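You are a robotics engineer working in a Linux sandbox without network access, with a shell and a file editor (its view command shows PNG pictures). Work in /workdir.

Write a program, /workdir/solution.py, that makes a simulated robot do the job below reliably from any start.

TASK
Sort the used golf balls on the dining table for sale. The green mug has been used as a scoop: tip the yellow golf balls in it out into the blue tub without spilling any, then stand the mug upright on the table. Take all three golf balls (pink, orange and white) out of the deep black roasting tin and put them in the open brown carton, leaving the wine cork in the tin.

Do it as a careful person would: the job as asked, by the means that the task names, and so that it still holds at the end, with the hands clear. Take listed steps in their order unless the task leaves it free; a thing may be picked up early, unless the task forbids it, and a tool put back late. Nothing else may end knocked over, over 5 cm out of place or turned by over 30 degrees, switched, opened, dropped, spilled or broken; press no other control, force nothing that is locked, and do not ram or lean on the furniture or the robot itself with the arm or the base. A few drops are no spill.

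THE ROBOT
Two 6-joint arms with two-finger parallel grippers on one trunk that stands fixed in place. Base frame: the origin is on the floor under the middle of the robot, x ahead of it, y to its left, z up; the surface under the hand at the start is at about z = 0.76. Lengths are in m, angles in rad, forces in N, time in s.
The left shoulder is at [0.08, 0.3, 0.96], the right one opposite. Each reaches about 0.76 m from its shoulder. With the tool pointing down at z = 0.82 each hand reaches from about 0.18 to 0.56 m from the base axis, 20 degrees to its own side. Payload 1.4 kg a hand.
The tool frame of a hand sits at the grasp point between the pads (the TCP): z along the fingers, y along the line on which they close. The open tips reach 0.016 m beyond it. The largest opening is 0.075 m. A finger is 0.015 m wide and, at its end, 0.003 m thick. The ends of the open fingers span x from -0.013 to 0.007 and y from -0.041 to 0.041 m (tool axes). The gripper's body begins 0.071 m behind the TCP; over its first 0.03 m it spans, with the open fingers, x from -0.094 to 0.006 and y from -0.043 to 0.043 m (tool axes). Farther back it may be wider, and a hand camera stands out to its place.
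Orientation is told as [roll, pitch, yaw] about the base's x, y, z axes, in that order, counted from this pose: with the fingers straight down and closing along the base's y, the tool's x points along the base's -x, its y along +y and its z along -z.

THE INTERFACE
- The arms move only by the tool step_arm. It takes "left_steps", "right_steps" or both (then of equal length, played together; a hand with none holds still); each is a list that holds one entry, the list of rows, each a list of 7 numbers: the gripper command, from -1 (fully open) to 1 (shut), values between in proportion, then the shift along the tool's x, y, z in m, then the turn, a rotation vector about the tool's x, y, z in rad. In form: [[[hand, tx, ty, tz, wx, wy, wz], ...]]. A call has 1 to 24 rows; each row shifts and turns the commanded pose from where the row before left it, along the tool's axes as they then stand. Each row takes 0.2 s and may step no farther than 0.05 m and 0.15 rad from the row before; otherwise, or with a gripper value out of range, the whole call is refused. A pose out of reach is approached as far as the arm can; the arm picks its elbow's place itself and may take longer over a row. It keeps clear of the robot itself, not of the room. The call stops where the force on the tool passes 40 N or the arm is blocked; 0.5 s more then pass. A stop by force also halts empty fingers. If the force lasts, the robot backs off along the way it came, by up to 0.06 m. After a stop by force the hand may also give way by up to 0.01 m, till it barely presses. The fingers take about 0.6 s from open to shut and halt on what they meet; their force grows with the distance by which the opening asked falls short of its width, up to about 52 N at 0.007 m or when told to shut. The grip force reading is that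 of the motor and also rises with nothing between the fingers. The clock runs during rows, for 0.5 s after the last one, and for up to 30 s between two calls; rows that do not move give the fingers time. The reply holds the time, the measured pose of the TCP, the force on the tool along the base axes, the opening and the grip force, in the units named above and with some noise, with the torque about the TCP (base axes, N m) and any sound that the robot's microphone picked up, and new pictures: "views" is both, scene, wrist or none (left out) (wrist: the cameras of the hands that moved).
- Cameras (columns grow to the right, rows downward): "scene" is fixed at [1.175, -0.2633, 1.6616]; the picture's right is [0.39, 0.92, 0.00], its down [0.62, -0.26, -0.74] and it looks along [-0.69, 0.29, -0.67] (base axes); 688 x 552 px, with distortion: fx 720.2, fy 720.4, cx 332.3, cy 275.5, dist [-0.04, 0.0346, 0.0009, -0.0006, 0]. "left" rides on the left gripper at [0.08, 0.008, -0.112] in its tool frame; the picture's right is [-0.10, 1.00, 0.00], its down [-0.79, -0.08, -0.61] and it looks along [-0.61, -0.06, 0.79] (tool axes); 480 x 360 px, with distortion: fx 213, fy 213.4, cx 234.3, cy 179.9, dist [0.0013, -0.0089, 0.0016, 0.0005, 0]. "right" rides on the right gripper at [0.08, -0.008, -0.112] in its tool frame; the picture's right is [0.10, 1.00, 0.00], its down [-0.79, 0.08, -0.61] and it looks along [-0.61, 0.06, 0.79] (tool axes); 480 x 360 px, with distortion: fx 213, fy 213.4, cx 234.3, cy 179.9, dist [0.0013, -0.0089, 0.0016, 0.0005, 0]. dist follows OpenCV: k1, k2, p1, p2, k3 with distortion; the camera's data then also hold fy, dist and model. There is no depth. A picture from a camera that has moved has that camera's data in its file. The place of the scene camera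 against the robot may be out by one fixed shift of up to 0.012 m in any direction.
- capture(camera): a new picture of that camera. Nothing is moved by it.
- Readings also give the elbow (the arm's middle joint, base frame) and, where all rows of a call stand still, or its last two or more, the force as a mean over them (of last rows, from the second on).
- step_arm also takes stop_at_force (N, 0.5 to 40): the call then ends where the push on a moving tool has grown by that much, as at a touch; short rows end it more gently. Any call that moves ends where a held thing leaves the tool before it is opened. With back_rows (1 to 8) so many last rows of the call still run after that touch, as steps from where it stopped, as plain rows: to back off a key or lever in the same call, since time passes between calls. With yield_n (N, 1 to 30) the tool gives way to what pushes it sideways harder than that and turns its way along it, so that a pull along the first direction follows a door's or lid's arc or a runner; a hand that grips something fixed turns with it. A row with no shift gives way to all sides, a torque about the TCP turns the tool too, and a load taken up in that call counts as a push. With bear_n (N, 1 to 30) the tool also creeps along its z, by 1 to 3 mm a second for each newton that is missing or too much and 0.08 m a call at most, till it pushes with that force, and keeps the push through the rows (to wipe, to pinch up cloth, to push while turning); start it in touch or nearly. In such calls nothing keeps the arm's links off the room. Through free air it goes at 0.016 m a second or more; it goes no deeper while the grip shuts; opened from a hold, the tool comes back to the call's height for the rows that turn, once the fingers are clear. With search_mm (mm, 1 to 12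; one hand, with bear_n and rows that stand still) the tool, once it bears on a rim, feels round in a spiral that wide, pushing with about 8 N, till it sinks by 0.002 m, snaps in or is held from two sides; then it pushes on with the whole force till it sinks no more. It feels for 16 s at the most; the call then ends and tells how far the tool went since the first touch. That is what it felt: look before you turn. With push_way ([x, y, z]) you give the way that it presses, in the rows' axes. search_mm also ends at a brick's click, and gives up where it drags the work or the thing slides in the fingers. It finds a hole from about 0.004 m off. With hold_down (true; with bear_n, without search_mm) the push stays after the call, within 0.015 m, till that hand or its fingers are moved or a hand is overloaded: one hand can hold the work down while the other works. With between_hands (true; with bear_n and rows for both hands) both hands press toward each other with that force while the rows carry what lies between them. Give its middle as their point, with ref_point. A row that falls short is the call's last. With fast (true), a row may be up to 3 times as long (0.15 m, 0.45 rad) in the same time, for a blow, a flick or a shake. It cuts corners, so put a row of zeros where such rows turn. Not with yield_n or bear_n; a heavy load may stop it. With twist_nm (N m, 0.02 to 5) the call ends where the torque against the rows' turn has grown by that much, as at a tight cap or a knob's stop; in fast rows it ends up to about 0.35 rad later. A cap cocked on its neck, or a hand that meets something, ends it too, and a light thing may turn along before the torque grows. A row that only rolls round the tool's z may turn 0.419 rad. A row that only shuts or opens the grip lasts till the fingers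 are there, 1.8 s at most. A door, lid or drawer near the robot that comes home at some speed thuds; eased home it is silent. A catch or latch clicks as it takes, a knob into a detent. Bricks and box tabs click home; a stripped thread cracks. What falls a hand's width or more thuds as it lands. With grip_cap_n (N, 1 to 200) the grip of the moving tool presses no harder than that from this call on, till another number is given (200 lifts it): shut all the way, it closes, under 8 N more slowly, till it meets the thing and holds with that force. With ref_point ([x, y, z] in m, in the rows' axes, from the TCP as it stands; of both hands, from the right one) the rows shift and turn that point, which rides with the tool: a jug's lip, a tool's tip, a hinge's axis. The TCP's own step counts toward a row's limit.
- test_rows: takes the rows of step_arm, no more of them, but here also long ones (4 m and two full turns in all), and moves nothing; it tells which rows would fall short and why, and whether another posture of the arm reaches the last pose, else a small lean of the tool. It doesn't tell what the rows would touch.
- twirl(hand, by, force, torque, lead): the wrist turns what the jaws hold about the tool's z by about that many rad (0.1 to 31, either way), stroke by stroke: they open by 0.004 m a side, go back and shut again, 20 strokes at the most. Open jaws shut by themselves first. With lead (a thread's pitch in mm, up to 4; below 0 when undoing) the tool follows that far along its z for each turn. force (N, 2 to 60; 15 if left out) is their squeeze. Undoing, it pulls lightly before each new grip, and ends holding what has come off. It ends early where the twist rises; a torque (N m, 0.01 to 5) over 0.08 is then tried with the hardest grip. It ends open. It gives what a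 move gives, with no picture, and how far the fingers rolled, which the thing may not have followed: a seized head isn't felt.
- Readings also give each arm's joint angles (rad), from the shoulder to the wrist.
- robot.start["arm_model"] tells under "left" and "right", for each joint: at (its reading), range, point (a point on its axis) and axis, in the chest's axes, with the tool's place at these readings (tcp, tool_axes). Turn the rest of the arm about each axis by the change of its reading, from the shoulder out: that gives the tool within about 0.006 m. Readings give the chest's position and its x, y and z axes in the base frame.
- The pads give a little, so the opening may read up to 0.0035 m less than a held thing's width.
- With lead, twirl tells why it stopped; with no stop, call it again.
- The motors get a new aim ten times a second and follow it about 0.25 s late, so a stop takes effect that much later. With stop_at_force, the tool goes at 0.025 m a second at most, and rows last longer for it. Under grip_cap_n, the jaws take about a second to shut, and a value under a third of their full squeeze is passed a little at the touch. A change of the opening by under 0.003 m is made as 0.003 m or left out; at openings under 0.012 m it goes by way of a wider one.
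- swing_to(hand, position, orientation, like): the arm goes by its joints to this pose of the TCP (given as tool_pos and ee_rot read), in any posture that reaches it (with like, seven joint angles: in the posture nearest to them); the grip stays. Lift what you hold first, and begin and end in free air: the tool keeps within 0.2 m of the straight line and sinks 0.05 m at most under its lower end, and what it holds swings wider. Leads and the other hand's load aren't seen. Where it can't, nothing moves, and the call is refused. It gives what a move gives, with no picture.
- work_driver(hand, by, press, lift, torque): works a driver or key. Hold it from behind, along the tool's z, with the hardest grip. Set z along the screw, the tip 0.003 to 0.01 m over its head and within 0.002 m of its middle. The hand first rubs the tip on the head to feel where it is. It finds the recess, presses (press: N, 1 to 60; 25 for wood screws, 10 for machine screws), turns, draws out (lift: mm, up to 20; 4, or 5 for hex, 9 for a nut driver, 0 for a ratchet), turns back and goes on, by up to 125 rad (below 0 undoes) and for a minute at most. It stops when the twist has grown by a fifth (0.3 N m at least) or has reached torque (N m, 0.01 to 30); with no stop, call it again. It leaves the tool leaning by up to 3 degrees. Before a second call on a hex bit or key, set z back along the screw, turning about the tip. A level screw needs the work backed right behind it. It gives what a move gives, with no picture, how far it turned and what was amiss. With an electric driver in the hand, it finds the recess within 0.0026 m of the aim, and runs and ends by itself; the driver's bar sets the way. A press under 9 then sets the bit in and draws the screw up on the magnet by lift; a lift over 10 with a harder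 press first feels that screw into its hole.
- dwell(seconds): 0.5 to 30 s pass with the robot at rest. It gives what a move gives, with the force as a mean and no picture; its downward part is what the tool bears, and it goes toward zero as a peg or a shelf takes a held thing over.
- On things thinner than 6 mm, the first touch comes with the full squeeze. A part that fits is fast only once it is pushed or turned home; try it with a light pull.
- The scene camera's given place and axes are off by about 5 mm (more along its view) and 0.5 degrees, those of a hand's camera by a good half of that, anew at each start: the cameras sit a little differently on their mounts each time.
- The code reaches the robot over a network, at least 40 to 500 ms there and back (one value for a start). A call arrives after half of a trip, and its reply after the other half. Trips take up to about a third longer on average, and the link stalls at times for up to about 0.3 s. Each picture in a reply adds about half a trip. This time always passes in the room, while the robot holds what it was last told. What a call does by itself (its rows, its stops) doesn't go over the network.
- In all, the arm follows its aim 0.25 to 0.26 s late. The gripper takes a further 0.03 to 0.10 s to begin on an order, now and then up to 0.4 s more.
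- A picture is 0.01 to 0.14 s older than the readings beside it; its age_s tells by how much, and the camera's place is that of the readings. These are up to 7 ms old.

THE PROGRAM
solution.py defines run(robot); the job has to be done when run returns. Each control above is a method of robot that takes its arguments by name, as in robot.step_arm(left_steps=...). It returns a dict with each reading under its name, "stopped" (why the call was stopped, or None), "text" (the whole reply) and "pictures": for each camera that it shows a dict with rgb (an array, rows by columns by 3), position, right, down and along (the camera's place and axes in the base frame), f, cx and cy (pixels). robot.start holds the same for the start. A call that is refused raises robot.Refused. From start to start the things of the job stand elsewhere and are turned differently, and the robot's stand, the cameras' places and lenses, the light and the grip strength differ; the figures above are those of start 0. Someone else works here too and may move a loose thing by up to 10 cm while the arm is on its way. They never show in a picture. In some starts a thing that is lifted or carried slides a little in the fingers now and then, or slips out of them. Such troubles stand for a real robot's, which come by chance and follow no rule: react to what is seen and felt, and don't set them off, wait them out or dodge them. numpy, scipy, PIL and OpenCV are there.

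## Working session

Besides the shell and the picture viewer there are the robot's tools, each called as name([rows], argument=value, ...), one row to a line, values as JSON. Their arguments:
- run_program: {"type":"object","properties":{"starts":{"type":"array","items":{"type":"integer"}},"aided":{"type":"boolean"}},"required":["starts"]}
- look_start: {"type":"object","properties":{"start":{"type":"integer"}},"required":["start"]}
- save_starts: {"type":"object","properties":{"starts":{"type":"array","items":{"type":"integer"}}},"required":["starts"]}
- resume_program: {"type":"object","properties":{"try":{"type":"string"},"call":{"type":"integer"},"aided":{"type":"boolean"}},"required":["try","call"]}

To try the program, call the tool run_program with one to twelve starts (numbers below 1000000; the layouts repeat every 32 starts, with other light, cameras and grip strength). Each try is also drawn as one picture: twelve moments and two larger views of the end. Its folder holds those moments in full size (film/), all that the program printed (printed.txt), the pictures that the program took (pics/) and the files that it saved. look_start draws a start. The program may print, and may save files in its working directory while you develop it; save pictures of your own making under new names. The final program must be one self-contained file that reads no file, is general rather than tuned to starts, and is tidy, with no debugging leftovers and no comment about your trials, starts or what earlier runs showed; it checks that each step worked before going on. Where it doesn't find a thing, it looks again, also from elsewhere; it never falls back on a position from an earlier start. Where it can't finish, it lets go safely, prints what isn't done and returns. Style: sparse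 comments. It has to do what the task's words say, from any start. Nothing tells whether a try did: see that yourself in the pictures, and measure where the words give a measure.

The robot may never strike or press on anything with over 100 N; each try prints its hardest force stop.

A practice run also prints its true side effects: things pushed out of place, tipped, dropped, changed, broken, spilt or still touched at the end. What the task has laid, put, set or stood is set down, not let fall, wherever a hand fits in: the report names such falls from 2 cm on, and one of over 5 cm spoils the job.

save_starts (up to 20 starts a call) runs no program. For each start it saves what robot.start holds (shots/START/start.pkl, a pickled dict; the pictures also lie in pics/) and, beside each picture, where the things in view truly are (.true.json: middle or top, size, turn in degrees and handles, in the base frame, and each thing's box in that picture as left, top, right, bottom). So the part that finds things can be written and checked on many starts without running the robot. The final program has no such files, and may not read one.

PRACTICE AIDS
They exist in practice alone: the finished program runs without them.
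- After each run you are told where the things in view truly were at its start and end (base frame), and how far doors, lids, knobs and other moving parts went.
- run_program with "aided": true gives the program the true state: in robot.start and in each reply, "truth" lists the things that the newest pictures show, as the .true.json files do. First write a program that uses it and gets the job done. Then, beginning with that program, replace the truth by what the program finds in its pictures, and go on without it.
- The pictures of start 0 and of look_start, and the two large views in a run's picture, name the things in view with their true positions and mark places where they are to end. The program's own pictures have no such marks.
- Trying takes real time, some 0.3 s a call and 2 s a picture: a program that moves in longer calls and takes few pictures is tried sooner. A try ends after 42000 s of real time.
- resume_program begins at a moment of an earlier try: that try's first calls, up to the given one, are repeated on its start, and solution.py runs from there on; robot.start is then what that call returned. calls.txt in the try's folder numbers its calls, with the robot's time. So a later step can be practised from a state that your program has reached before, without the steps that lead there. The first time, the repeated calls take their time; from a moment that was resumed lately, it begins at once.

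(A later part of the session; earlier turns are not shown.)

View /workdir/dev/m.png

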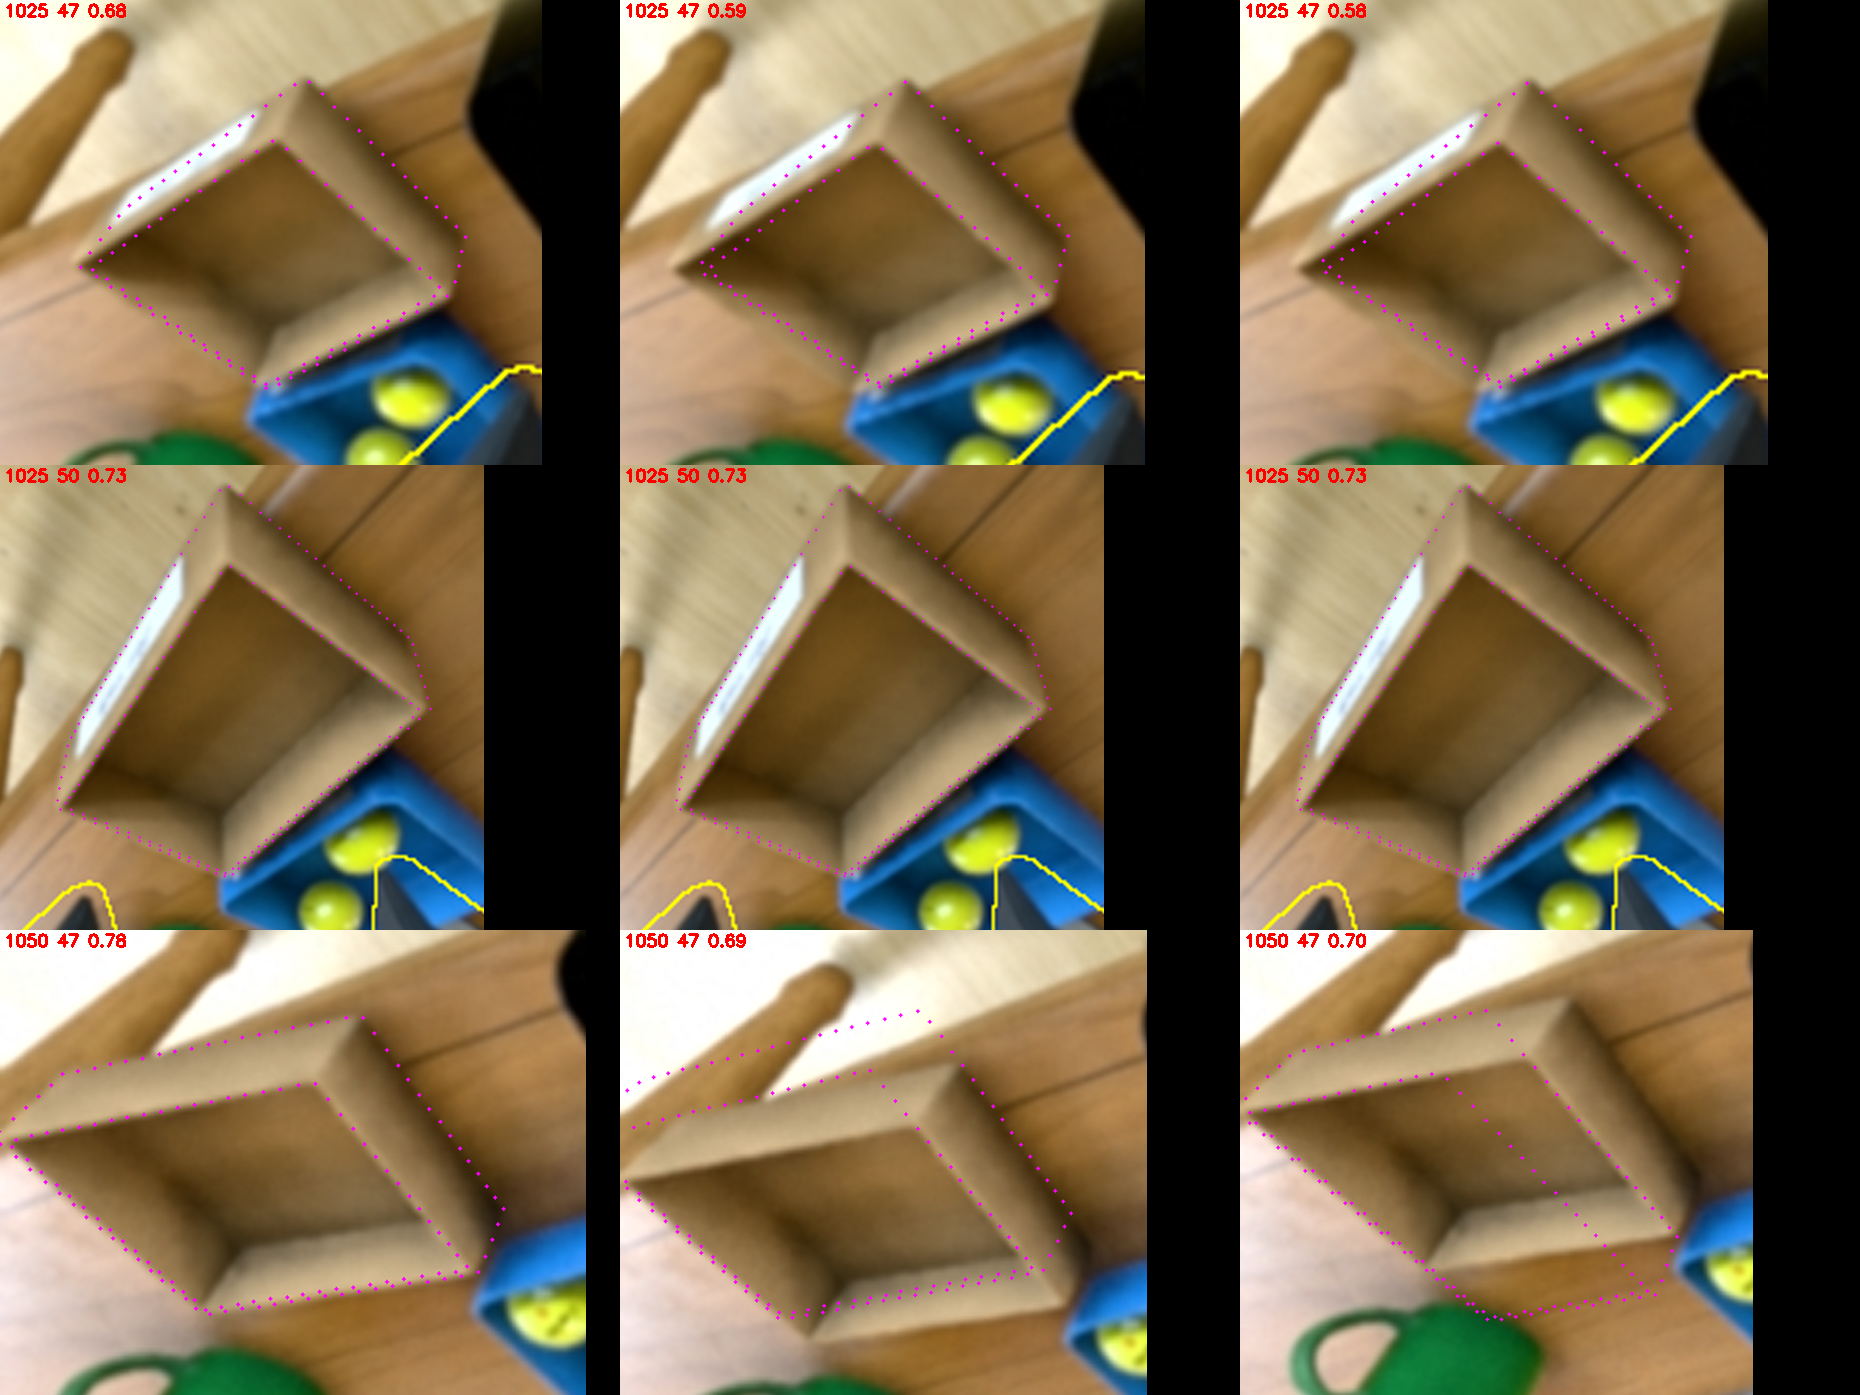

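```bash
cd /workdir/dev; wc -l p*_*.py; cat p1_geometry.py p4_arm.py
```

```text
  135 p1_geometry.py
  266 p2_vision.py
  326 p3_find.py
  192 p4_arm.py
  176 p5_plan.py
  474 p6_task.py
   28 pour_search.py
 1597 total
"""Tips the mug's golf balls into the tub, then moves the tin's three balls to the carton."""
import copy
import itertools

import cv2
import numpy as np
from scipy import ndimage
from scipy.optimize import least_squares
from scipy.spatial.transform import Rotation

HOMES = {"orange": "carton", "white": "carton", "pink": "carton", "yellow": "tub"}
SALE = ("orange", "white", "pink")
TABLE = 0.76
MIDDLE = np.array([0.52, 0.0, TABLE])  # of the part of the table that the hands reach
BALL_R = 0.0214
MUG_R, MUG_H, MUG_MIDDLE = 0.039, 0.095, np.array([0.003, 0.0, 0.045])
HANDLE = 0.001 * np.array([(x, 0, z) for x, z in [(41, 13), (48, 15), (56, 20), (63, 28), (69, 39), (72.5, 51), (71.5, 62),
                                                  (67, 71), (60, 77), (52, 79), (43, 76)]])  # its middle line
TUB = (0.13, 0.13, 0.045, 0.014)  # length, width, height, corner radius
CARTON = (0.14, 0.10, 0.045, 0.001)
TIN = (0.275, 0.20, 0.075, 0.016)
CORK_R, CORK_H = 0.012, 0.048
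OPENING, RELEASE = 0.075, 0.049
CAMERA = np.array([0.08, 0.0, -0.112])  # in the tool frame
BALL_IN_TOOL = np.array([-0.003, 0.0, 0.004])
PINCH_Z, PINCH_TOP = 0.078, 0.091  # the height of the grip on the mug's wall: aimed at, and at the most
PINCH_OPENING, PINCH_PUSH = 0.029, 0.007  # the soft arm is aimed this much lower, to edge past a ball
POUR = [(0, 0.085), (15, 0.06), (30, 0.04), (45, 0.03), (57, 0.028), (68, 0.028), (76, 0.028), (84, 0.028), (92, 0.028),
        (101, 0.028), (110, 0.028)]  # tilt in degrees, and how far the lip stays short of the tub's middle
UP = np.array([0.0, 0.0, 1.0])
FINGERS_DOWN = np.diag([-1.0, 1.0, -1.0])
rad = np.radians


# ---------------------------------------------------------------- geometry

def rot(v):
    return cv2.Rodrigues(np.asarray(v, float))[0]


def rotvec(R):
    return Rotation.from_matrix(R).as_rotvec()


def about_z(angle):
    return rot([0.0, 0.0, angle])


def unit(v):
    return v / np.maximum(np.linalg.norm(v, axis=-1, keepdims=True), 1e-9)


def heading(angle):
    return np.array([np.cos(angle), np.sin(angle), 0.0])


def bearing(v):
    return np.arctan2(v[1], v[0])


def wrap(angle, period=2 * np.pi):
    return (angle + period / 2) % period - period / 2


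def apart(a, b):
    return float(np.hypot(a[0] - b[0], a[1] - b[1]))


def hand_axes(yaw, lean):
    """Tool axes with the fingers leaning from straight down toward the heading yaw."""
    return about_z(yaw) @ rot([0.0, -lean, 0.0]) @ FINGERS_DOWN


class Pose:
    def __init__(self, p, R):
        self.p, self.R = np.array(p, float), np.array(R, float)

    def __matmul__(self, other):
        if isinstance(other, Pose):
            return Pose(self.p + self.R @ other.p, self.R @ other.R)
        return np.asarray(other, float) @ self.R.T + self.p

    def inv(self):
        return Pose(-self.R.T @ self.p, self.R.T)

    def shifted(self, d):
        return Pose(self.p + d, self.R)

    def toward(self, other, t):
        return Pose(self.p + t * (other.p - self.p), self.R @ rot(t * rotvec(self.R.T @ other.R)))

    def gap(self, other):
        return np.linalg.norm(other.p - self.p), np.linalg.norm(rotvec(self.R.T @ other.R))

    @property
    def yaw(self):
        return bearing(self.R[:, 0])


def standing(x, y, yaw, z=TABLE):
    return Pose([x, y, z], about_z(yaw))


def ring(radius, z, n=48):
    t = np.linspace(0, 2 * np.pi, n, endpoint=False)
    return np.c_[radius * np.cos(t), radius * np.sin(t), np.full(n, z)]


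def outline(box, z, inset=0.0):
    """Points round a box's rounded outline at the height z."""
    a, b, r = box[0] / 2 - inset, box[1] / 2 - inset, max(box[3] - inset, 0.0005)
    corners = []
    for k, (sx, sy) in enumerate([(1, 1), (-1, 1), (-1, -1), (1, -1)]):
        t = (k + np.linspace(0, 1, 5)) * np.pi / 2
        corners.append(np.c_[sx * (a - r) + r * np.cos(t), sy * (b - r) + r * np.sin(t), np.full(5, z)])
    return np.vstack(corners)


def mug_body():
    return np.vstack([ring(MUG_R - 0.004, 0), ring(MUG_R - 0.001, 0.0015), ring(MUG_R, 0.005), ring(MUG_R, MUG_H - 0.001)])


def mug_handle():
    around = unit(np.array([d for d in itertools.product((-1, 0, 1), repeat=3) if any(d)])) * [0.0045, 0.0065, 0.0045]
    return (HANDLE[:, None] + around).reshape(-1, 3)


def mug_points():
    return np.vstack([*[ring(MUG_R, z, 24) for z in np.linspace(0, MUG_H, 9)], ring(0.02, 0, 8), mug_handle()[::3]])


def ball_points(middle):
    return middle + np.vstack([ring(BALL_R * np.cos(t), BALL_R * np.sin(t), 12) for t in rad([-75, -45, -15, 15, 45, 75])])


# ---------------------------------------------------------------- arms

class Trouble(Exception):
    """A step did not work out."""


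class Lost(Exception):
    """A thing is nowhere to be seen."""


class Arm:
    JOINTS = [0, 1, 3, 4, 5, 6]
    STIFFNESS = np.array([80.0, 80.0, 80.0, 10.0, 10.0, 10.0])  # N m per rad
    FRICTION = rad([0.15, 0.55, 0.5, 0.25, 0.25, 0.25])  # by how much a moving joint trails
    SPREAD = np.array([0.06] * 6 + [0.003] * 3 + [0.02] * 2)  # of the joints' zeros, the tool's and the base's places

    def __init__(self, robot, side):
        self.robot, self.side, self.sign = robot, side, 1 if side == "left" else -1
        model, chest = robot.start["arm_model"][side], np.array(robot.start["chest position"])
        self.q0 = np.array(model["at"])[self.JOINTS]
        self.low, self.high = np.array(model["range"])[self.JOINTS].T
        self.low[2] = 0.35  # the elbow stays bent
        self.points = np.array(model["point"])[self.JOINTS] + chest
        self.axes = unit(np.array(model["axis"])[self.JOINTS])
        self.tool0 = Pose(model["tcp"] + chest, Rotation.from_matrix(np.array(model["tool_axes"]).T).as_matrix())
        self.errors, self.marks = np.zeros(11), []
        self.read(robot.start)
        self.aim, self.goal = self.reading, self.tool
        self.goal_q, self.sense, self.bias = self.q, np.zeros(6), np.zeros(6)
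        self.load, self.load_at = 0.0, np.zeros(3)
        self.grip = -1.0

    def read(self, reply):
        turn = Rotation.from_euler("xyz", reply[self.side + "_ee_rot"]).as_matrix()
        self.reading = Pose(reply[self.side + "_tool_pos"], turn @ FINGERS_DOWN)
        self.q = np.array(reply[self.side + "_joint angles"])[self.JOINTS]
        self.tool = self.forward(self.q)[0] @ self.nominal(self.q)[0].inv() @ self.reading
        self.width = reply[self.side + "_grip_width"]
        self.reply = reply

    def nominal(self, q):
        """The tool's pose and the joints' points and axes, as the motors have them."""
        link, points, axes = Pose(np.zeros(3), np.eye(3)), [], []
        for point, axis, angle in zip(self.points, self.axes, q - self.q0):
            points.append(link @ point)
            axes.append(link.R @ axis)
            turn = rot(axis * angle)
            link = link @ Pose(point - turn @ point, turn)
        return link @ self.tool0, np.array(points), np.array(axes)

    def forward(self, q, errors=None):
        """The same in the scene camera's frame, corrected by what has been learnt."""
        errors = self.errors if errors is None else errors
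        tool, points, axes = self.nominal(q + errors[:6])
        shift = np.r_[errors[9:], 0.0]
        return Pose(tool @ errors[6:9] + shift, tool.R), points + shift, axes

    def learn(self, correction, around):
        """Calibrates the arm from a correction of its present pose, measured on things round a point."""
        known = around + np.vstack([ring(0.15, 0.0, 3), 0.1 * UP])
        self.marks.append((self.q, (correction @ self.forward(self.q)[0]).inv() @ known, known))

        def misses(errors):
            rows = [errors / self.SPREAD, (self.forward(self.q0, errors * (np.arange(11) < 9))[0].p - self.tool0.p) / 0.004]
            rows += [(self.forward(q, errors)[0] @ seen - known).ravel() / 0.003 for q, seen, known in self.marks]
            return np.concatenate(rows)

        self.errors = least_squares(misses, self.errors, x_scale=self.SPREAD, loss="soft_l1", f_scale=2).x
        self.goal = self.forward(self.goal_q)[0]
        self.read(self.reply)

    def solve(self, pose, q=None, roughly=False):
        """The posture for a pose, or None; roughly, the tool may lean off by up to 0.3 rad to get there."""
        q, weight = self.q0 if q is None else q, 0.03 if roughly else 0.3
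        for _ in range(30):
            tool, points, axes = self.forward(q)
            error = np.r_[pose.p - tool.p, weight * cv2.Rodrigues(pose.R @ tool.R.T)[0].ravel()]
            if np.linalg.norm(error) < 1e-4:
                return q
            J = np.vstack([np.cross(axes, tool.p - points).T, weight * axes.T])
            if roughly:
                pull = J.T @ error
                J = J * ~((q <= self.low) & (pull < 0) | (q >= self.high) & (pull > 0))
            step = np.linalg.solve(J.T @ J + 1e-4 * np.eye(6), J.T @ error)
            q = np.clip(q + step * min(1.0, 0.5 / np.abs(step).max()), self.low, self.high)
        length, angle = self.forward(q)[0].gap(pose)
        return q if roughly and length < 0.006 and angle < 0.3 else None

    def slacks(self, poses):
        """How far the joints stay from their ends along a path, in rad; -1 from where it is out of reach."""
        q, slacks = None, np.full(len(poses), -1.0)
        for i, pose in enumerate(poses):
            q = self.solve(pose, q)
            if q is None:
                break
            slacks[i] = min((q - self.low).min(), (self.high - q).min())
        return slacks

    def reaches(self, poses, slack=0.12):
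        return self.slacks(poses).min() >= slack

    def hulls(self):
        """Convex bodies round the links and the hand."""
        joints = self.forward(self.q)[1]
        cube = np.array([[x, y, z] for x in (-1, 1) for y in (-1, 1) for z in (-1, 1)]) * 0.04
        ends = [*joints[1:], self.tool @ [-0.044, 0, -0.08]]
        links = [np.vstack([a + cube, b + cube]) for a, b in zip(ends, ends[1:])]
        return [*links, self.tool @ hand_points(self.width)]

    def toward(self, point):
        return bearing(np.asarray(point) - self.points[0])

    def command_for(self, q):
        """The pose to ask for so that the soft joints, with their load and friction, come to q."""
        tool, points, axes = self.forward(q)
        sag = np.cross(axes, tool @ self.load_at - points) @ (-self.load * UP) / self.STIFFNESS
        return self.nominal(np.clip(q + self.FRICTION * self.sense + self.bias - sag, self.low, self.high))[0]

    def send(self, aims, rest, **options):
        rows, last = [], self.aim
        for aim in aims:
            length, angle = last.gap(aim)
            n = int(max(np.ceil(length / 0.048), np.ceil(angle / 0.145), 1))
            for i in range(n):
                step = last.toward(aim, i / n).inv() @ last.toward(aim, (i + 1) / n)
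                rows.append([float(v) for v in (self.grip, *step.p, *rotvec(step.R))])
            last = aim
        rows += [[self.grip] + [0.0] * 6] * rest
        for i in range(0, len(rows), 24):
            self.read(self.robot.step_arm(**{self.side + "_steps": [rows[i:i + 24]]}, **options))
            if self.reply["stopped"]:
                self.aim, self.goal = self.reading, self.tool
                self.goal_q, self.sense, self.bias = self.q, np.zeros(6), np.zeros(6)
                raise Trouble(f"the {self.side} arm was stopped: {self.reply['stopped']}")
        self.aim = last

    def move(self, *poses, pace=0.035, turn=0.11, rest=1, **options):
        """Goes through the poses in straight lines."""
        postures, last = [self.goal_q], self.goal
        for pose in poses:
            length, angle = last.gap(pose)
            n = int(max(np.ceil(length / pace), np.ceil(angle / turn), 1))
            for i in range(1, n + 1):
                q = self.solve(last.toward(pose, i / n), postures[-1])
                postures.append(self.solve(last.toward(pose, i / n), postures[-1], True) if q is None else q)
                if postures[-1] is None:
                    raise Trouble(f"a pose is out of the {self.side} arm's reach")
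            last = pose
        aims = []
        for before, q in zip(postures, postures[1:]):
            self.sense = np.clip(self.sense + (q - before) / 0.002, -1, 1)
            aims.append(self.command_for(q))
        self.goal, self.goal_q = last, postures[-1]
        self.send(aims, rest, **options)

    def trim(self, within=0.002, tries=3):
        """Corrects what the joints still trail behind the goal."""
        for _ in range(tries):
            length, angle = self.tool.gap(self.goal)
            reached = self.solve(self.tool, self.goal_q)
            if reached is None or (length < within and angle < 10 * within):
                break
            error = self.goal_q - reached
            error[np.abs(error) < 0.0015] = 0.0
            self.sense = np.where(error == 0, self.sense, np.sign(error))
            self.bias = np.clip(self.bias + 0.8 * error, -3 * self.FRICTION - 0.02, 3 * self.FRICTION + 0.02)
            self.send([self.command_for(self.goal_q)], 1)

    def bear(self, load, at=None, rows=3):
        """Takes up or hands over a load, in N, without moving."""
        self.load_at = self.load_at if at is None else np.array(at, float)
        aims = []
        for self.load in np.linspace(self.load, load, rows + 1)[1:]:
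            aims.append(self.command_for(self.goal_q))
        self.send(aims, 0)

    def set_jaws(self, opening, rest=3, **options):
        self.grip = float(np.clip(1 - 2 * opening / OPENING, -1, 1))
        self.send([], rest, **options)

    def holds_mug(self):
        return self.grip > 0.9 and 0.0025 < self.width < 0.015

    def holds_ball(self):
        return self.grip > 0.9 and 0.034 < self.width < 0.047

    def look(self, load=None):
        view = View(self.robot.capture(camera=self.side)["pictures"][self.side], self.reading, self.width)
        view = view.moved(self.tool @ self.reading.inv(), 0.015 if self.marks else 0.05)
        return view if load is None else view.without(self.tool @ load)
```

```bash
cd /workdir/dev; cat p5_plan.py
```

```text
# ---------------------------------------------------------------- planning

def hand_points(opening):
    """Points on the fingers, the gripper's body, its camera and the wrist, in the tool frame."""
    fingers = [(x, side * (opening / 2 + y), 0.016 - back)
               for back in np.linspace(0, 0.076, 11)
               for x in np.linspace(0.007, -0.013 - 1.07 * back, 3 + int(back / 0.012))
               for y in (0.0, 0.003 + 0.33 * back) for side in (-1, 1)]
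    body = [(x, y, z) for x in np.linspace(-0.094, 0.006, 6) for y in np.linspace(-0.05, 0.05, 6) for z in (-0.065, -0.1)]
    camera = CAMERA + [(x, y, z) for x in (-0.014, 0.014) for y in (-0.022, 0, 0.022) for z in (-0.014, 0.014)]
    stalk = np.linspace(CAMERA, [-0.01, 0, -0.17], 6)
    wrist = np.vstack([ring(0.04, z, 8) for z in (-0.14, -0.2)]) + [-0.044, 0, 0]
    return np.vstack([fingers, body, camera, stalk, wrist])


class Obstacle:
    """A rounded rectangle drawn up from the table, filled or as a thin wall."""

    def __init__(self, box, pose, hollow=False):
        self.box, self.inverse, self.hollow = box, pose.inv(), hollow
        self.top = pose.p[2] + box[2]

    def outside(self, points):
        e = np.abs((self.inverse @ points)[..., :2]) - np.array(self.box[:2]) / 2 + self.box[3]
        return np.linalg.norm(np.maximum(e, 0), axis=-1) + np.minimum(e.max(-1), 0) - self.box[3]

    def across(self, points):
        outside = self.outside(points)
        return np.maximum(np.abs(outside + 0.0015) - 0.0015 if self.hollow else outside, 0)


def post(p, radius, height):
    return Obstacle((2 * radius, 2 * radius, height, radius), standing(p[0], p[1], 0.0))


def gaps(obstacles, points):
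    return np.min([np.hypot(o.across(points), np.maximum(points[..., 2] - o.top, 0)) for o in obstacles], axis=0)


def rise_needed(obstacles, floor, points, margin):
    """By how much the points must rise to clear everything by the margin; below zero if they may sink."""
    rise = floor + margin - points[:, 2].min()
    for o in obstacles:
        across = o.across(points)
        near = across < margin
        if near.any():
            rise = max(rise, (o.top + np.sqrt(margin ** 2 - across[near] ** 2) - points[near, 2]).max())
    return rise


def route(start, goal, body, obstacles, floor, margin):
    """The straight way between two poses, raised wherever the body needs it."""
    length, angle = start.gap(goal)
    path = [start.toward(goal, t) for t in np.linspace(0, 1, int(max(length / 0.03, angle / 0.11)) + 2)]
    heights = [pose.p[2] + max(rise_needed(obstacles, floor, pose @ body, margin), 0) for pose in path]
    heights = ndimage.maximum_filter1d(heights, 3, mode="nearest")
    return [Pose([*pose.p[:2], z], pose.R) for pose, z in zip(path, heights)] + [goal]


def viewpoint(arm, target, distance, yaw=None, leans=(5, 15, 25, 35, 45, 55)):
    """A pose from which the hand's camera sees the target clear of the fingers, as steeply as the arm can."""
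    yaw = arm.toward(target) if yaw is None else yaw
    for lean in rad(leans):
        for turn in rad([0, 15, -15]):
            R = hand_axes(yaw + turn, lean)
            pose = Pose(target - R @ (CAMERA + distance * unit(np.array([-0.3, 0, 1]))), R)
            if arm.reaches([pose], 0.15):
                return pose
    raise Trouble(f"the {arm.side} hand cannot look there")


def plan_ball(arm, spots, obstacles, opening, enough, axes=None):
    """The tool pose with the most room that has the ball at one of the spots, given with their costs."""
    hand = hand_points(opening) - BALL_IN_TOOL
    sight = np.linspace(0.2, 1, 20)[:, None] * (CAMERA - BALL_IN_TOOL)
    costs, places = map(np.array, zip(*spots))
    facing = arm.toward(places[0])
    ways = [(0.0, axes)] if axes is not None else [
        (0.002 * abs(turn) + 0.015 * (lean - 0.3) ** 2, hand_axes(facing + turn, lean))
        for turn in rad(np.arange(-90, 91, 15)) for lean in rad([0, 10, 20, 30, 37, 44, 50])]
    options = []
    for awkward, R in ways:
        if arm.reaches([Pose(places.mean(0) - R @ BALL_IN_TOOL + dz * UP, R) for dz in (0.07, 0.0)], 0.01):
            points = hand @ R.T
            room = gaps(obstacles, places[:, None] + points[points[:, 2] < 0.1])
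            blind = len(spots) == 1 and gaps(obstacles, places[0] + sight @ R.T).min() < 0.008
            total = costs + awkward + 0.004 * blind + 0.0002 * (room < 0.004).sum(1) - np.minimum(room.min(1), enough)
            options += [(cost, gap, Pose(place - R @ BALL_IN_TOOL, R)) for cost, gap, place in zip(total, room.min(1), places)]
    for _, gap, pose in sorted(options, key=lambda o: o[0])[:400]:
        if arm.reaches([pose.shifted(0.07 * UP), pose], 0.12 if axes is None else 0.02):
            return pose, gap
    raise Trouble(f"the {arm.side} hand cannot reach the spot")


def plan_put(arm, box, place, others, obstacles, filling, axes=None):
    """The pose at which to let a ball go in a box; while that is filling, at its far side, to leave room for more."""
    side = np.sign(heading(arm.toward(place.p)) @ place.R[:, 1])
    seats = [place @ [end * (box[0] / 2 - 0.045), side * (box[1] / 2 - 0.031), 0] for end in (-1, 1)]
    spots = []
    for x, y, drop in itertools.product(np.linspace(-1, 1, 13) * (box[0] / 2 - 0.032),
                                        np.linspace(-1, 1, 7) * (box[1] / 2 - 0.031), (0.002, 0.008)):
        p = place @ [x, y, BALL_R + 0.002 + drop]
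        room = min([Obstacle(box, place, True).across(p) - BALL_R, *[apart(p, q) - 2 * BALL_R + 0.004 for q in others]])
        spots.append((0.3 * drop - 1.5 * min(room, 0.006) + 0.8 * filling * min(apart(p, seat) for seat in seats), p))
    obstacles = obstacles + [post(p, 0.012, 2 * BALL_R) for p in others]
    return plan_ball(arm, sorted(spots, key=lambda s: s[0])[:50], obstacles, RELEASE, 0.008, axes)[0]


def rim_grip(side):
    """The tool's pose in the mug's frame with one finger inside the wall and one outside, side from the handle."""
    return Pose((MUG_R - 0.0035) * heading(side) + PINCH_Z * UP, hand_axes(side + np.pi / 2, rad(47)))


def plan_grip(arm, mug, shunned, obstacles):
    """The grip that keeps off the shunned sides and leaves the handle out of the way of the pour."""
    options = []
    for side in rad(np.arange(55, 311, 5)):
        poses = [(mug @ rim_grip(side)).shifted(dz * UP) for dz in (0.07, 0.0)]
        slack = min(*arm.slacks(poses), 0.3)
        if slack > 0.1:
            room = min(gaps(obstacles, poses[1] @ hand_points(PINCH_OPENING)).min(), 0.015)
            crowding = sum(max(rad(65) - abs(wrap(side - other)), 0) for other in shunned)
            options.append((5 * crowding + abs(side - rad(149)) - slack - 300 * room, side))
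    if not options:
        raise Trouble("the mug is out of reach")
    return rim_grip(min(options)[1])


def pouring_pose(aim, way, spout, tilt, short):
    """The mug tilted toward the heading way, over the spot of its rim that lies spout from the handle's opposite."""
    R = rot(tilt * heading(way + np.pi / 2)) @ about_z(way - spout + np.pi)
    lip = np.array([-MUG_R * np.cos(spout), -MUG_R * np.sin(spout), MUG_H])
    return Pose(aim - short * heading(way) - R @ lip, R)


def pour_poses(arm, tub, manner, held, obstacles, margin=0.012):
    """The mug's poses through a pour, each as low as the mug and the hand may go."""
    swing, skew, nearer = manner
    facing = arm.toward(tub.p)
    aim, spout = tub.p - nearer * heading(facing), bearing(held.inv().p) - skew
    body = np.vstack([mug_points(), held.inv() @ hand_points(0.009)])
    poses = [pouring_pose(aim, facing + rad(60) + swing * min(tilt / 68, 1), spout, rad(tilt), short) for tilt, short in POUR]
    return [pose.shifted(UP * rise_needed(obstacles, tub.p[2] + 0.008, pose @ body, margin)) for pose in poses]


def plan_pour(arm, tub, held, obstacles):
    """The manner in which the arm can pour from the least height.

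    That is: how far the mug swings round the tub as it tilts, by how much the lip is off the grip's opposite,
    and how much nearer to the arm than the tub's middle it aims.
    """
    for nearer in (0.0, 0.012, 0.024):
        options = []
        for swing, skew in itertools.product(rad(np.arange(0, 61, 10)), rad([15, 25, 35, 45, 55])):
            poses = pour_poses(arm, tub, (swing, skew, nearer), held, obstacles)
            slacks = arm.slacks([pose @ held.inv() for pose in poses])
            if min(slacks[:-1]) > 0.2 - 6 * nearer:
                height = np.mean([pose.p[2] for pose in poses[6:9]])
                ease = 0.1 * min(*slacks[:-1], 0.3) + 0.008 * (slacks[-1] > 0.08)
                options.append((height - ease + 0.004 * swing + 0.01 * skew, swing, skew, nearer))
        if options:
            return min(options)[1:]
    raise Trouble("the tub is out of reach")


def plan_stand(arm, spot, held, obstacles):
    """The free pose nearest to spot in which the mug can be let go."""
    body = np.vstack([held.inv() @ hand_points(PINCH_OPENING), mug_points()])
    shifts = sorted(itertools.product(np.arange(-3, 4) * 0.02, np.arange(-6, 5) * 0.02), key=lambda d: np.hypot(2 * d[0], d[1]))
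    for shift, turn in itertools.product(shifts, rad([0, -20, 20, -40, 40])):
        pose = spot.shifted([*shift, 0]) @ standing(0, 0, turn, 0)
        if gaps(obstacles, pose @ body).min() > 0.008 and arm.reaches([pose.shifted(dz * UP) @ held.inv() for dz in (0.06, 0)], 0.05):
            return pose
    return spot
```

```bash
cd /workdir/dev; cat p6_task.py
```

```text
# ---------------------------------------------------------------- the job

FINDERS = {"mug": find_mug, "tub": find_tub, "carton": find_carton, "tin": find_tin}
BOXES = {"tub": TUB, "carton": CARTON, "tin": TIN}


class Places(dict):
    def __missing__(self, name):
        raise Lost(f"the {name} is not to be found")


class Job:
    def __init__(self, robot):
        self.robot = robot
        self.left, self.right = Arm(robot, "left"), Arm(robot, "right")
        self.places, self.cork, self.stretch = Places(), None, 1.0
        self.balls = {colour: [] for colour in HOMES}
        self.strangers = {colour: [] for colour in HOMES}  # lookalikes that are no part of the job
        self.held, self.held_width = None, 0.0  # the mug in the right tool's frame, and the opening with it
        self.mug_spot, self.pour_path, self.tipped = None, [], False
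        self.blocked = []  # the sides of the mug at which a finger did not go in

    # ---- knowing where things are

    def overview(self, picture=None):
        view = View(picture or self.robot.capture(camera="scene")["pictures"]["scene"])
        view.eye = MIDDLE + (view.eye - MIDDLE) / self.stretch
        view = view.without(*self.left.hulls(), *self.right.hulls())
        return view if self.held is None else view.without(self.right.tool @ self.held @ mug_points())

    def survey(self, view, names=FINDERS):
        """Notes the places of the things that a picture shows, and returns their names."""
        found = []
        for name in names:
            if name == "mug" and self.held is not None:
                continue
            old = self.places.get(name)
            sighting = old and best_of([fit_again(view, name, old)], 0.58, 0.4)
            if not sighting or sighting.met < 0.78:
                other = FINDERS[name](view, old and old.p)
                sighting = other if other and (not sighting or other.met > sighting.met + 0.1) else sighting
            if sighting:
                self.places[name] = sighting.pose
                found.append(name)
        return found

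    def place(self, name):
        if name not in self.places:
            arm = self.left if name == "tin" else self.right
            self.park(self.other(arm))
            self.inspect(arm, name, 0.36)
        return self.places[name]

    def holder(self, p):
        """The name of the vessel in which a point lies, or None."""
        if "mug" in self.places and self.held is None and apart(p, self.places["mug"].p) < MUG_R:
            return "mug"
        return next((n for n, box in BOXES.items() if n in self.places and Obstacle(box, self.places[n]).outside(p) < 0), None)

    def note_balls(self, view, box, colours=SALE):
        """Notes the balls in a box, and returns the colours that the picture shows."""
        place, found = self.places[box], []
        view = view.within(place @ outline(BOXES[box], BOXES[box][2], 0.002))
        for colour in colours:
            inside = [p for p in find_balls(view, colour, place.p) if self.holder(p) == box]
            if inside:
                self.balls[colour] = inside if colour == "yellow" else inside[:1]
                found.append(colour)
        return found

    def strays(self, view, colour, doubt=0.25):
        """The balls of a colour that lie loose on the table round their box and weren't there before."""
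        home = self.places.get(HOMES[colour])
        return [p for p in find_balls(view, colour, home and home.p, 0.42, doubt)
                if self.holder(p) is None and all(apart(p, q) > 0.045 for q in self.strangers[colour])]

    def calibrate(self, arm, name):
        """Matches the hand's view of the things to the scene camera's, from above them all and from close to one."""
        middle, thing = MIDDLE + [0, 0.1 * arm.sign, 0], self.place(name).p + 0.04 * UP
        self.park(self.other(arm))
        for target, distance, yaw in [(middle, 0.42, -0.1 * arm.sign), (thing, 0.28, None), (thing, 0.36, None), (middle, 0.36, None)]:
            self.travel(arm, viewpoint(arm, target, distance, yaw))
            close, far = arm.look(), self.overview()
            self.survey(far)
            if "tin" in self.places:
                self.note_balls(far, "tin")
            balls = [("ball", Pose(p, np.eye(3))) for colour in SALE for p in self.balls[colour]]
            correction = locate(close, [*self.places.items(), *balls])
            if correction:
                arm.learn(correction, target)
                close = close.moved(arm.tool @ close.tool.inv(), 0.015)
                self.survey(close, [name])
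            for colour, view in itertools.product(SALE if self.tipped else HOMES, (close, far)):
                self.strangers[colour] += self.strays(view, colour, 0.35)
            if len(arm.marks) == 2:
                return

    def obstacles(self, hollow=(), *but):
        """All that is known to stand on the table, but for the mug or balls at the given places."""
        found = [Obstacle(box, self.places[n], n in hollow) for n, box in BOXES.items() if n in self.places]
        mug = self.places.get("mug")
        if mug and self.held is None and not any(mug is p for p in but):
            found += [post(mug.p, MUG_R, MUG_H), post(mug @ [MUG_R + 0.02, 0, 0], 0.02, MUG_H)]
        if self.cork is not None:
            found.append(post(self.cork, CORK_R, CORK_H))
        balls = [p for places in self.balls.values() for p in places if not any(p is q for q in but)]
        return found + [post(p, BALL_R, 2 * BALL_R + 0.003) for p in balls]

    def sweep(self, arm):
        return [MIDDLE + [-0.02, arm.sign * y, 0] for y in (0.3, 0.1, -0.1)]

    def inspect(self, arm, name, distance, load=None):
        """Looks at a thing from close by; where it isn't found there, looks for it from elsewhere."""
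        sweep = self.sweep(arm)
        for _ in range(6):
            known = name in self.places
            target = self.places[name].p if known else sweep[0]
            self.travel(arm, viewpoint(arm, target + 0.04 * UP, distance if known else 0.36), load)
            view = arm.look(load)
            if self.survey(view, [name]):
                if known and apart(self.places[name].p, target) < 0.04:
                    return view
                continue
            self.places.pop(name, None)
            self.survey(self.overview(), [name])
            if not known or (name in self.places and apart(self.places[name].p, target) < 0.02):
                sweep, distance = sweep[1:] + sweep[:1], distance + 0.04
        raise Lost(f"the {name} is not to be found")

    # ---- moving

    def travel(self, arm, goal, load=None, rest=2):
        """Takes the hand to a pose, over whatever stands on the table."""
        body = hand_points(arm.width) if load is None else np.vstack([hand_points(arm.width), load])
        floor = TABLE + (MUG_H if load is None else TUB[2])
        arm.move(*route(arm.goal, goal, body, self.obstacles(), floor, 0.02), rest=rest)

    def park(self, arm):
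        spot = np.array([0.29, arm.sign * 0.4, 0.96])
        if np.linalg.norm(arm.goal.p - spot) > 0.03:
            self.travel(arm, Pose(spot, hand_axes(arm.toward(spot), 0.0)))

    def lower(self, arm, load):
        """Brings a load straight down onto what is below it."""
        body = arm.goal @ np.vstack([load, hand_points(arm.width)])
        arm.move(arm.goal.shifted(min(rise_needed(self.obstacles(BOXES), TABLE, body, 0.002), 0) * UP), pace=0.008)

    def withdraw(self):
        for arm in (self.left, self.right):
            if arm.holds_ball():
                self.lower(arm, ball_points(BALL_IN_TOOL))
                self.leave_ball(arm)
            elif self.held is not None and arm is self.right:
                self.free_mug_hand()
            self.park(arm)

    # ---- the mug

    def take_mug(self, ball_side):
        arm, mug = self.right, self.places["mug"]
        grip = plan_grip(arm, mug, [ball_side, *self.blocked[-1:]], self.obstacles((), mug))
        above = grip.shifted(0.05 * UP)
        arm.set_jaws(PINCH_OPENING, 0)
        self.travel(arm, mug @ above, rest=1)
        for _ in range(3):
            arm.trim()
            sighting = fit_standing(arm.look(), "mug", mug, 0.01)
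            off, mug = apart(sighting.pose.p, mug.p), sighting.pose
            if sighting.met < 0.55 or off > 0.02:
                raise Trouble("the mug is not where it was")
            if off < 0.005:
                break
            arm.move(mug @ above, pace=0.012)
        self.places["mug"] = mug
        arm.move(mug @ grip.shifted(0.04 * UP), mug @ grip.shifted(-PINCH_PUSH * UP), pace=0.01)
        held, met = mug_in_hand(arm.look(), arm.tool.inv() @ mug)
        if met < 0.6 or apart(held.inv().p, grip.p) > 0.012:
            raise Trouble("the mug is not where it was")
        if held.inv().p[2] > PINCH_TOP:
            self.blocked.append(bearing(grip.p))
            raise Trouble("the finger does not go into the mug")
        self.mug_spot = self.mug_spot or Pose((arm.tool @ held).p, sighting.apparent.R)
        arm.set_jaws(0.0, 5, grip_cap_n=200)
        arm.move(arm.tool, rest=0)
        if not arm.holds_mug():
            raise Trouble("the mug's wall is not between the fingers")
        self.held = held
        arm.bear(4.0, held @ MUG_MIDDLE)
        arm.move(arm.goal.shifted(0.022 * UP), pace=0.006)

    def leave_mug(self):
        arm = self.right
        self.held, self.pour_path, arm.load = None, [], 0.0
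        arm.set_jaws(PINCH_OPENING, 4)
        arm.move(arm.goal.shifted(0.06 * UP), pace=0.012)

    def check_mug(self):
        """Measures how the mug sits in the hand."""
        arm = self.right
        if not arm.holds_mug():
            raise Trouble("the mug has left the hand")
        held, met = mug_in_hand(arm.look(), self.held)
        self.held_width = arm.width
        if met > 0.6:
            self.held, arm.load_at = held, held @ MUG_MIDDLE

    def check_tub(self):
        if not tub_stays(self.overview(), self.places["tub"]):
            raise Trouble("the tub is not where it was")

    def carry_mug(self, *poses, **options):
        self.right.move(*[pose @ self.held.inv() for pose in poses], **options)
        if abs(self.right.width - self.held_width) > 0.0008:
            self.check_mug()

    def carry_upright(self, goal):
        body = np.vstack([mug_points(), self.held.inv() @ hand_points(self.right.width)])
        self.carry_mug(*route(self.right.goal @ self.held, goal, body, self.obstacles(), TABLE + 0.008, 0.012), pace=0.02, turn=0.08)

    def pour(self):
        arm = self.right

        def manner():
            return plan_pour(arm, self.places["tub"], self.held, self.obstacles(["tub"]))

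        def path(how, margin):
            return pour_poses(arm, self.places["tub"], how, self.held, self.obstacles(["tub"]), margin)

        self.check_mug()
        self.carry_upright(path(manner(), 0.012)[0])
        self.check_tub()
        self.check_mug()
        if self.held.inv().p[2] > PINCH_TOP:
            raise Trouble("the mug has slid too far down")
        how = manner()
        self.pour_path = path(how, 0.016)
        self.carry_mug(*self.pour_path[:5], pace=0.015, turn=0.07)
        arm.trim(0.003, 2)
        self.check_mug()
        self.check_tub()
        self.pour_path, self.tipped = path(how, 0.014), True
        *slow, steep, steepest = self.pour_path[5:]
        for pose in slow:
            self.carry_mug(pose, pace=0.01, turn=0.03, rest=2)
        arm.load = 3.1
        ends = [steep, steepest] if arm.reaches([pose @ self.held.inv() for pose in self.pour_path], 0.05) else [steep]
        self.carry_mug(*ends, pace=0.01, turn=0.05, rest=5)

    def stand_mug(self):
        arm = self.right
        if self.pour_path:
            upright = (arm.goal @ self.held).R[2, 2]
            back = [pose.shifted(0.006 * UP) for pose in self.pour_path[::-1] if pose.R[2, 2] > upright]
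            self.carry_mug((arm.goal @ self.held).shifted(0.006 * UP), *back, pace=0.025, turn=0.1)
            self.pour_path = []
        self.survey(self.overview(), BOXES)
        self.check_mug()
        self.carry_upright(plan_stand(arm, self.mug_spot, self.held, self.obstacles()).shifted(0.018 * UP))
        self.check_mug()
        spot = plan_stand(arm, self.mug_spot, self.held, self.obstacles())
        arm.move(spot.shifted(0.005 * UP) @ self.held.inv(), pace=0.006)
        arm.bear(0.0)
        arm.move(spot.shifted(-0.002 * UP) @ self.held.inv(), pace=0.004)
        self.places["mug"] = standing(*spot.p[:2], spot.yaw)
        self.leave_mug()

    def free_mug_hand(self):
        arm = self.right
        for _ in range(3):
            try:
                if self.held is not None and arm.holds_mug():
                    return self.stand_mug()
            except Trouble as trouble:
                print(trouble)
        if self.held is not None and arm.holds_mug():
            self.lower(arm, self.held @ mug_points())
        if self.held is not None or arm.goal.p[2] < TABLE + 0.14:
            self.leave_mug()

    def empty_mug(self):
        arm, troubled = self.right, False
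        self.calibrate(arm, "tub")
        for tries_left in range(6, -1, -1):
            try:
                if troubled:
                    self.free_mug_hand()
                    self.inspect(arm, "tub", 0.3)
                troubled = False
                arm.set_jaws(OPENING, 0)
                ball_side = mug_contents(self.inspect(arm, "mug", 0.26), self.places["mug"])
                if self.tipped and ball_side is None:
                    return
                if tries_left:
                    self.take_mug(ball_side or 0.0)
                    self.pour()
                    self.stand_mug()
            except Trouble as trouble:
                print(trouble)
                troubled = True
        raise Trouble("the mug is not seen empty")

    # ---- the balls

    def pick(self, arm, colour, ball):
        goal, _ = plan_ball(arm, [(0.0, ball)], self.obstacles(BOXES, ball), 0.066, 0.02)
        arm.set_jaws(0.066, 0)
        self.travel(arm, goal.shifted(0.07 * UP), rest=1)
        arm.trim()
        near = find_balls(arm.look(), colour, ball, 0.025)
        if not near:
            raise Trouble(f"the {colour} ball is not where it was")
        for _ in range(2):
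            arm.move(Pose(near[0] - goal.R @ BALL_IN_TOOL, goal.R), pace=0.02)
            arm.trim()
            near = find_balls(arm.look(), colour, near[0], 0.04)
            if not near or np.linalg.norm(near[0] - arm.tool @ BALL_IN_TOOL) < 0.005:
                break
        arm.set_jaws(0.0, 6, grip_cap_n=30)
        if arm.holds_ball():
            self.balls[colour] = [p for p in self.balls[colour] if p is not ball]
            arm.bear(0.45, BALL_IN_TOOL, 1)
            arm.move(arm.goal.shifted(0.02 * UP), pace=0.01)
        if not arm.holds_ball():
            raise Trouble(f"the {colour} ball is not in the hand")

    def put(self, arm, colour, box):
        load = ball_points(BALL_IN_TOOL)
        mates = [c for c in HOMES if HOMES[c] == box and (c != colour or c == "yellow")]

        def plan(axes=None):
            others = [p for c in HOMES for p in self.balls[c] if self.holder(p) == box]
            return plan_put(arm, BOXES[box], self.places[box], others, self.obstacles(BOXES, *others), len(others) < 2, axes)

        for _ in range(3):
            goal = plan()
            self.travel(arm, goal.shifted(0.06 * UP), load, 1)
            arm.trim()
            view = arm.look(load)
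            sighting = fit_again(view, box, self.places[box])
            if sighting.met > 0.55 and sighting.seen > 0.3 and apart(sighting.pose.p, self.places[box].p) < 0.025:
                self.places[box] = sighting.pose
                self.note_balls(view, box, mates)
                break
            self.note_balls(self.inspect(arm, box, 0.26, load), box, mates)
        goal = plan(goal.R)
        self.travel(arm, goal.shifted(0.05 * UP), load, 0)
        if not arm.holds_ball():
            raise Trouble(f"the {colour} ball has left the hand")
        arm.move(goal, pace=0.012)
        arm.trim(0.003, 1)
        self.balls[colour].append(goal @ BALL_IN_TOOL)
        self.leave_ball(arm)
        self.note_balls(arm.look(), box, {colour, *mates})

    def leave_ball(self, arm):
        arm.load = 0.0
        arm.set_jaws(max(arm.width, RELEASE), 4)
        arm.move(arm.goal.shifted(max(TABLE + 0.1 - arm.goal.p[2], 0.0) * UP), pace=0.02)

    def look_into(self, box, colours=SALE):
        """Looks for balls in a box from close by; those that aren't seen there are forgotten."""
        arm = self.right if box in self.places and self.places[box].p[1] < -0.22 else self.left
        self.park(self.other(arm))
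        view = self.inspect(arm, box, 0.34 if box == "tin" else 0.24)
        for colour in colours:
            self.balls[colour] = [p for p in self.balls[colour] if self.holder(p) != box]
        if box == "tin":
            self.cork = find_cork(view, self.places["tin"])
        return self.note_balls(view, box, colours)

    def other(self, arm):
        return self.right if arm is self.left else self.left

    def seek(self, colour, boxes):
        """The place of a ball in one of these boxes or loose on the table."""
        for box in boxes:
            if self.look_into(box, [colour]):
                return self.balls[colour][0]
        for arm in (self.left, self.right):
            self.park(self.other(arm))
            for target in self.sweep(arm)[::-1]:
                self.travel(arm, viewpoint(arm, target, 0.36))
                found = self.strays(arm.look(), colour)
                if found:
                    self.balls[colour] = [min(found, key=lambda p: apart(p, target))]
                    return self.balls[colour][0]
        raise Lost(f"the {colour} ball is not to be found")

    def fetch(self, colour, ball):
        """Takes a ball to where it belongs."""
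        box = HOMES[colour]
        self.place(box)
        arm = self.left if ball[1] > -0.12 else self.right
        self.park(self.other(arm))
        try:
            self.pick(arm, colour, ball)
            self.put(arm, colour, box)
        except (Trouble, Lost) as trouble:
            print(trouble)
            self.free_ball_hand(arm, colour, [box, self.holder(ball) or "tin"])

    def free_ball_hand(self, arm, colour, boxes):
        for box in boxes:
            try:
                if arm.holds_ball():
                    return self.put(arm, colour, box)
            except (Trouble, Lost) as trouble:
                print(trouble)
        if arm.holds_ball():
            self.lower(arm, ball_points(BALL_IN_TOOL))
        self.leave_ball(arm)

    def gather_spilt(self):
        """Makes sure that the yellow balls are in the tub."""
        for _ in range(5):
            self.look_into("tub", ["yellow"])
            in_tub = [p for p in self.balls["yellow"] if self.holder(p) == "tub"]
            if len(in_tub) > 1 and not self.strays(self.overview(), "yellow"):
                return
            self.fetch("yellow", self.seek("yellow", ("carton", "tin")))
        raise Trouble("a yellow ball lies outside the tub")

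    def move_balls(self):
        tries = {colour: 5 for colour in SALE}
        for _ in range(20):
            to_do = [c for c in SALE if tries[c] and not any(self.holder(p) == "carton" for p in self.balls[c])]
            if not to_do:
                there = self.look_into("carton")
                to_do = [c for c in SALE if c not in there]
                if not any(tries[c] for c in to_do):
                    break
                continue
            colour = to_do[0]
            tries[colour] -= 1
            try:
                in_tin = colour in self.look_into("tin", to_do)
                ball = self.balls[colour][0] if in_tin else self.seek(colour, ("carton", "tub", "tin"))
                if self.holder(ball) != "carton":
                    self.fetch(colour, ball)
            except Trouble as trouble:
                print(trouble)
            except Lost as lost:
                print(lost)
                tries[colour] = 0
        if to_do:
            raise Trouble("not seen in the carton: " + ", ".join(to_do))

    def find_things(self):
        picture = self.robot.start["pictures"]["scene"]
        self.survey(self.overview(picture))
        self.stretch = stretch(self.overview(picture), self.places)
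        if "tin" in self.survey(self.overview(picture)):
            self.note_balls(self.overview(picture), "tin")
        if len(self.places) < len(FINDERS):
            self.withdraw()
            self.survey(self.overview())
        for name in FINDERS:
            self.place(name)

    def change_hands(self):
        self.withdraw()
        self.calibrate(self.left, "carton")


def run(robot):
    job, undone = Job(robot), []
    for step, name in [(job.find_things, "finding the things"), (job.empty_mug, "emptying the mug and standing it up"),
                       (job.change_hands, "readying the left hand"), (job.gather_spilt, "getting the yellow balls into the tub"),
                       (job.move_balls, "putting the tin's balls in the carton"), (job.withdraw, "taking the hands clear")]:
        try:
            step()
        except (Trouble, Lost, robot.Refused) as trouble:
            undone.append(f"{name} ({trouble})")
    print("Not done: " + "; ".join(undone) if undone else "Done.")
```

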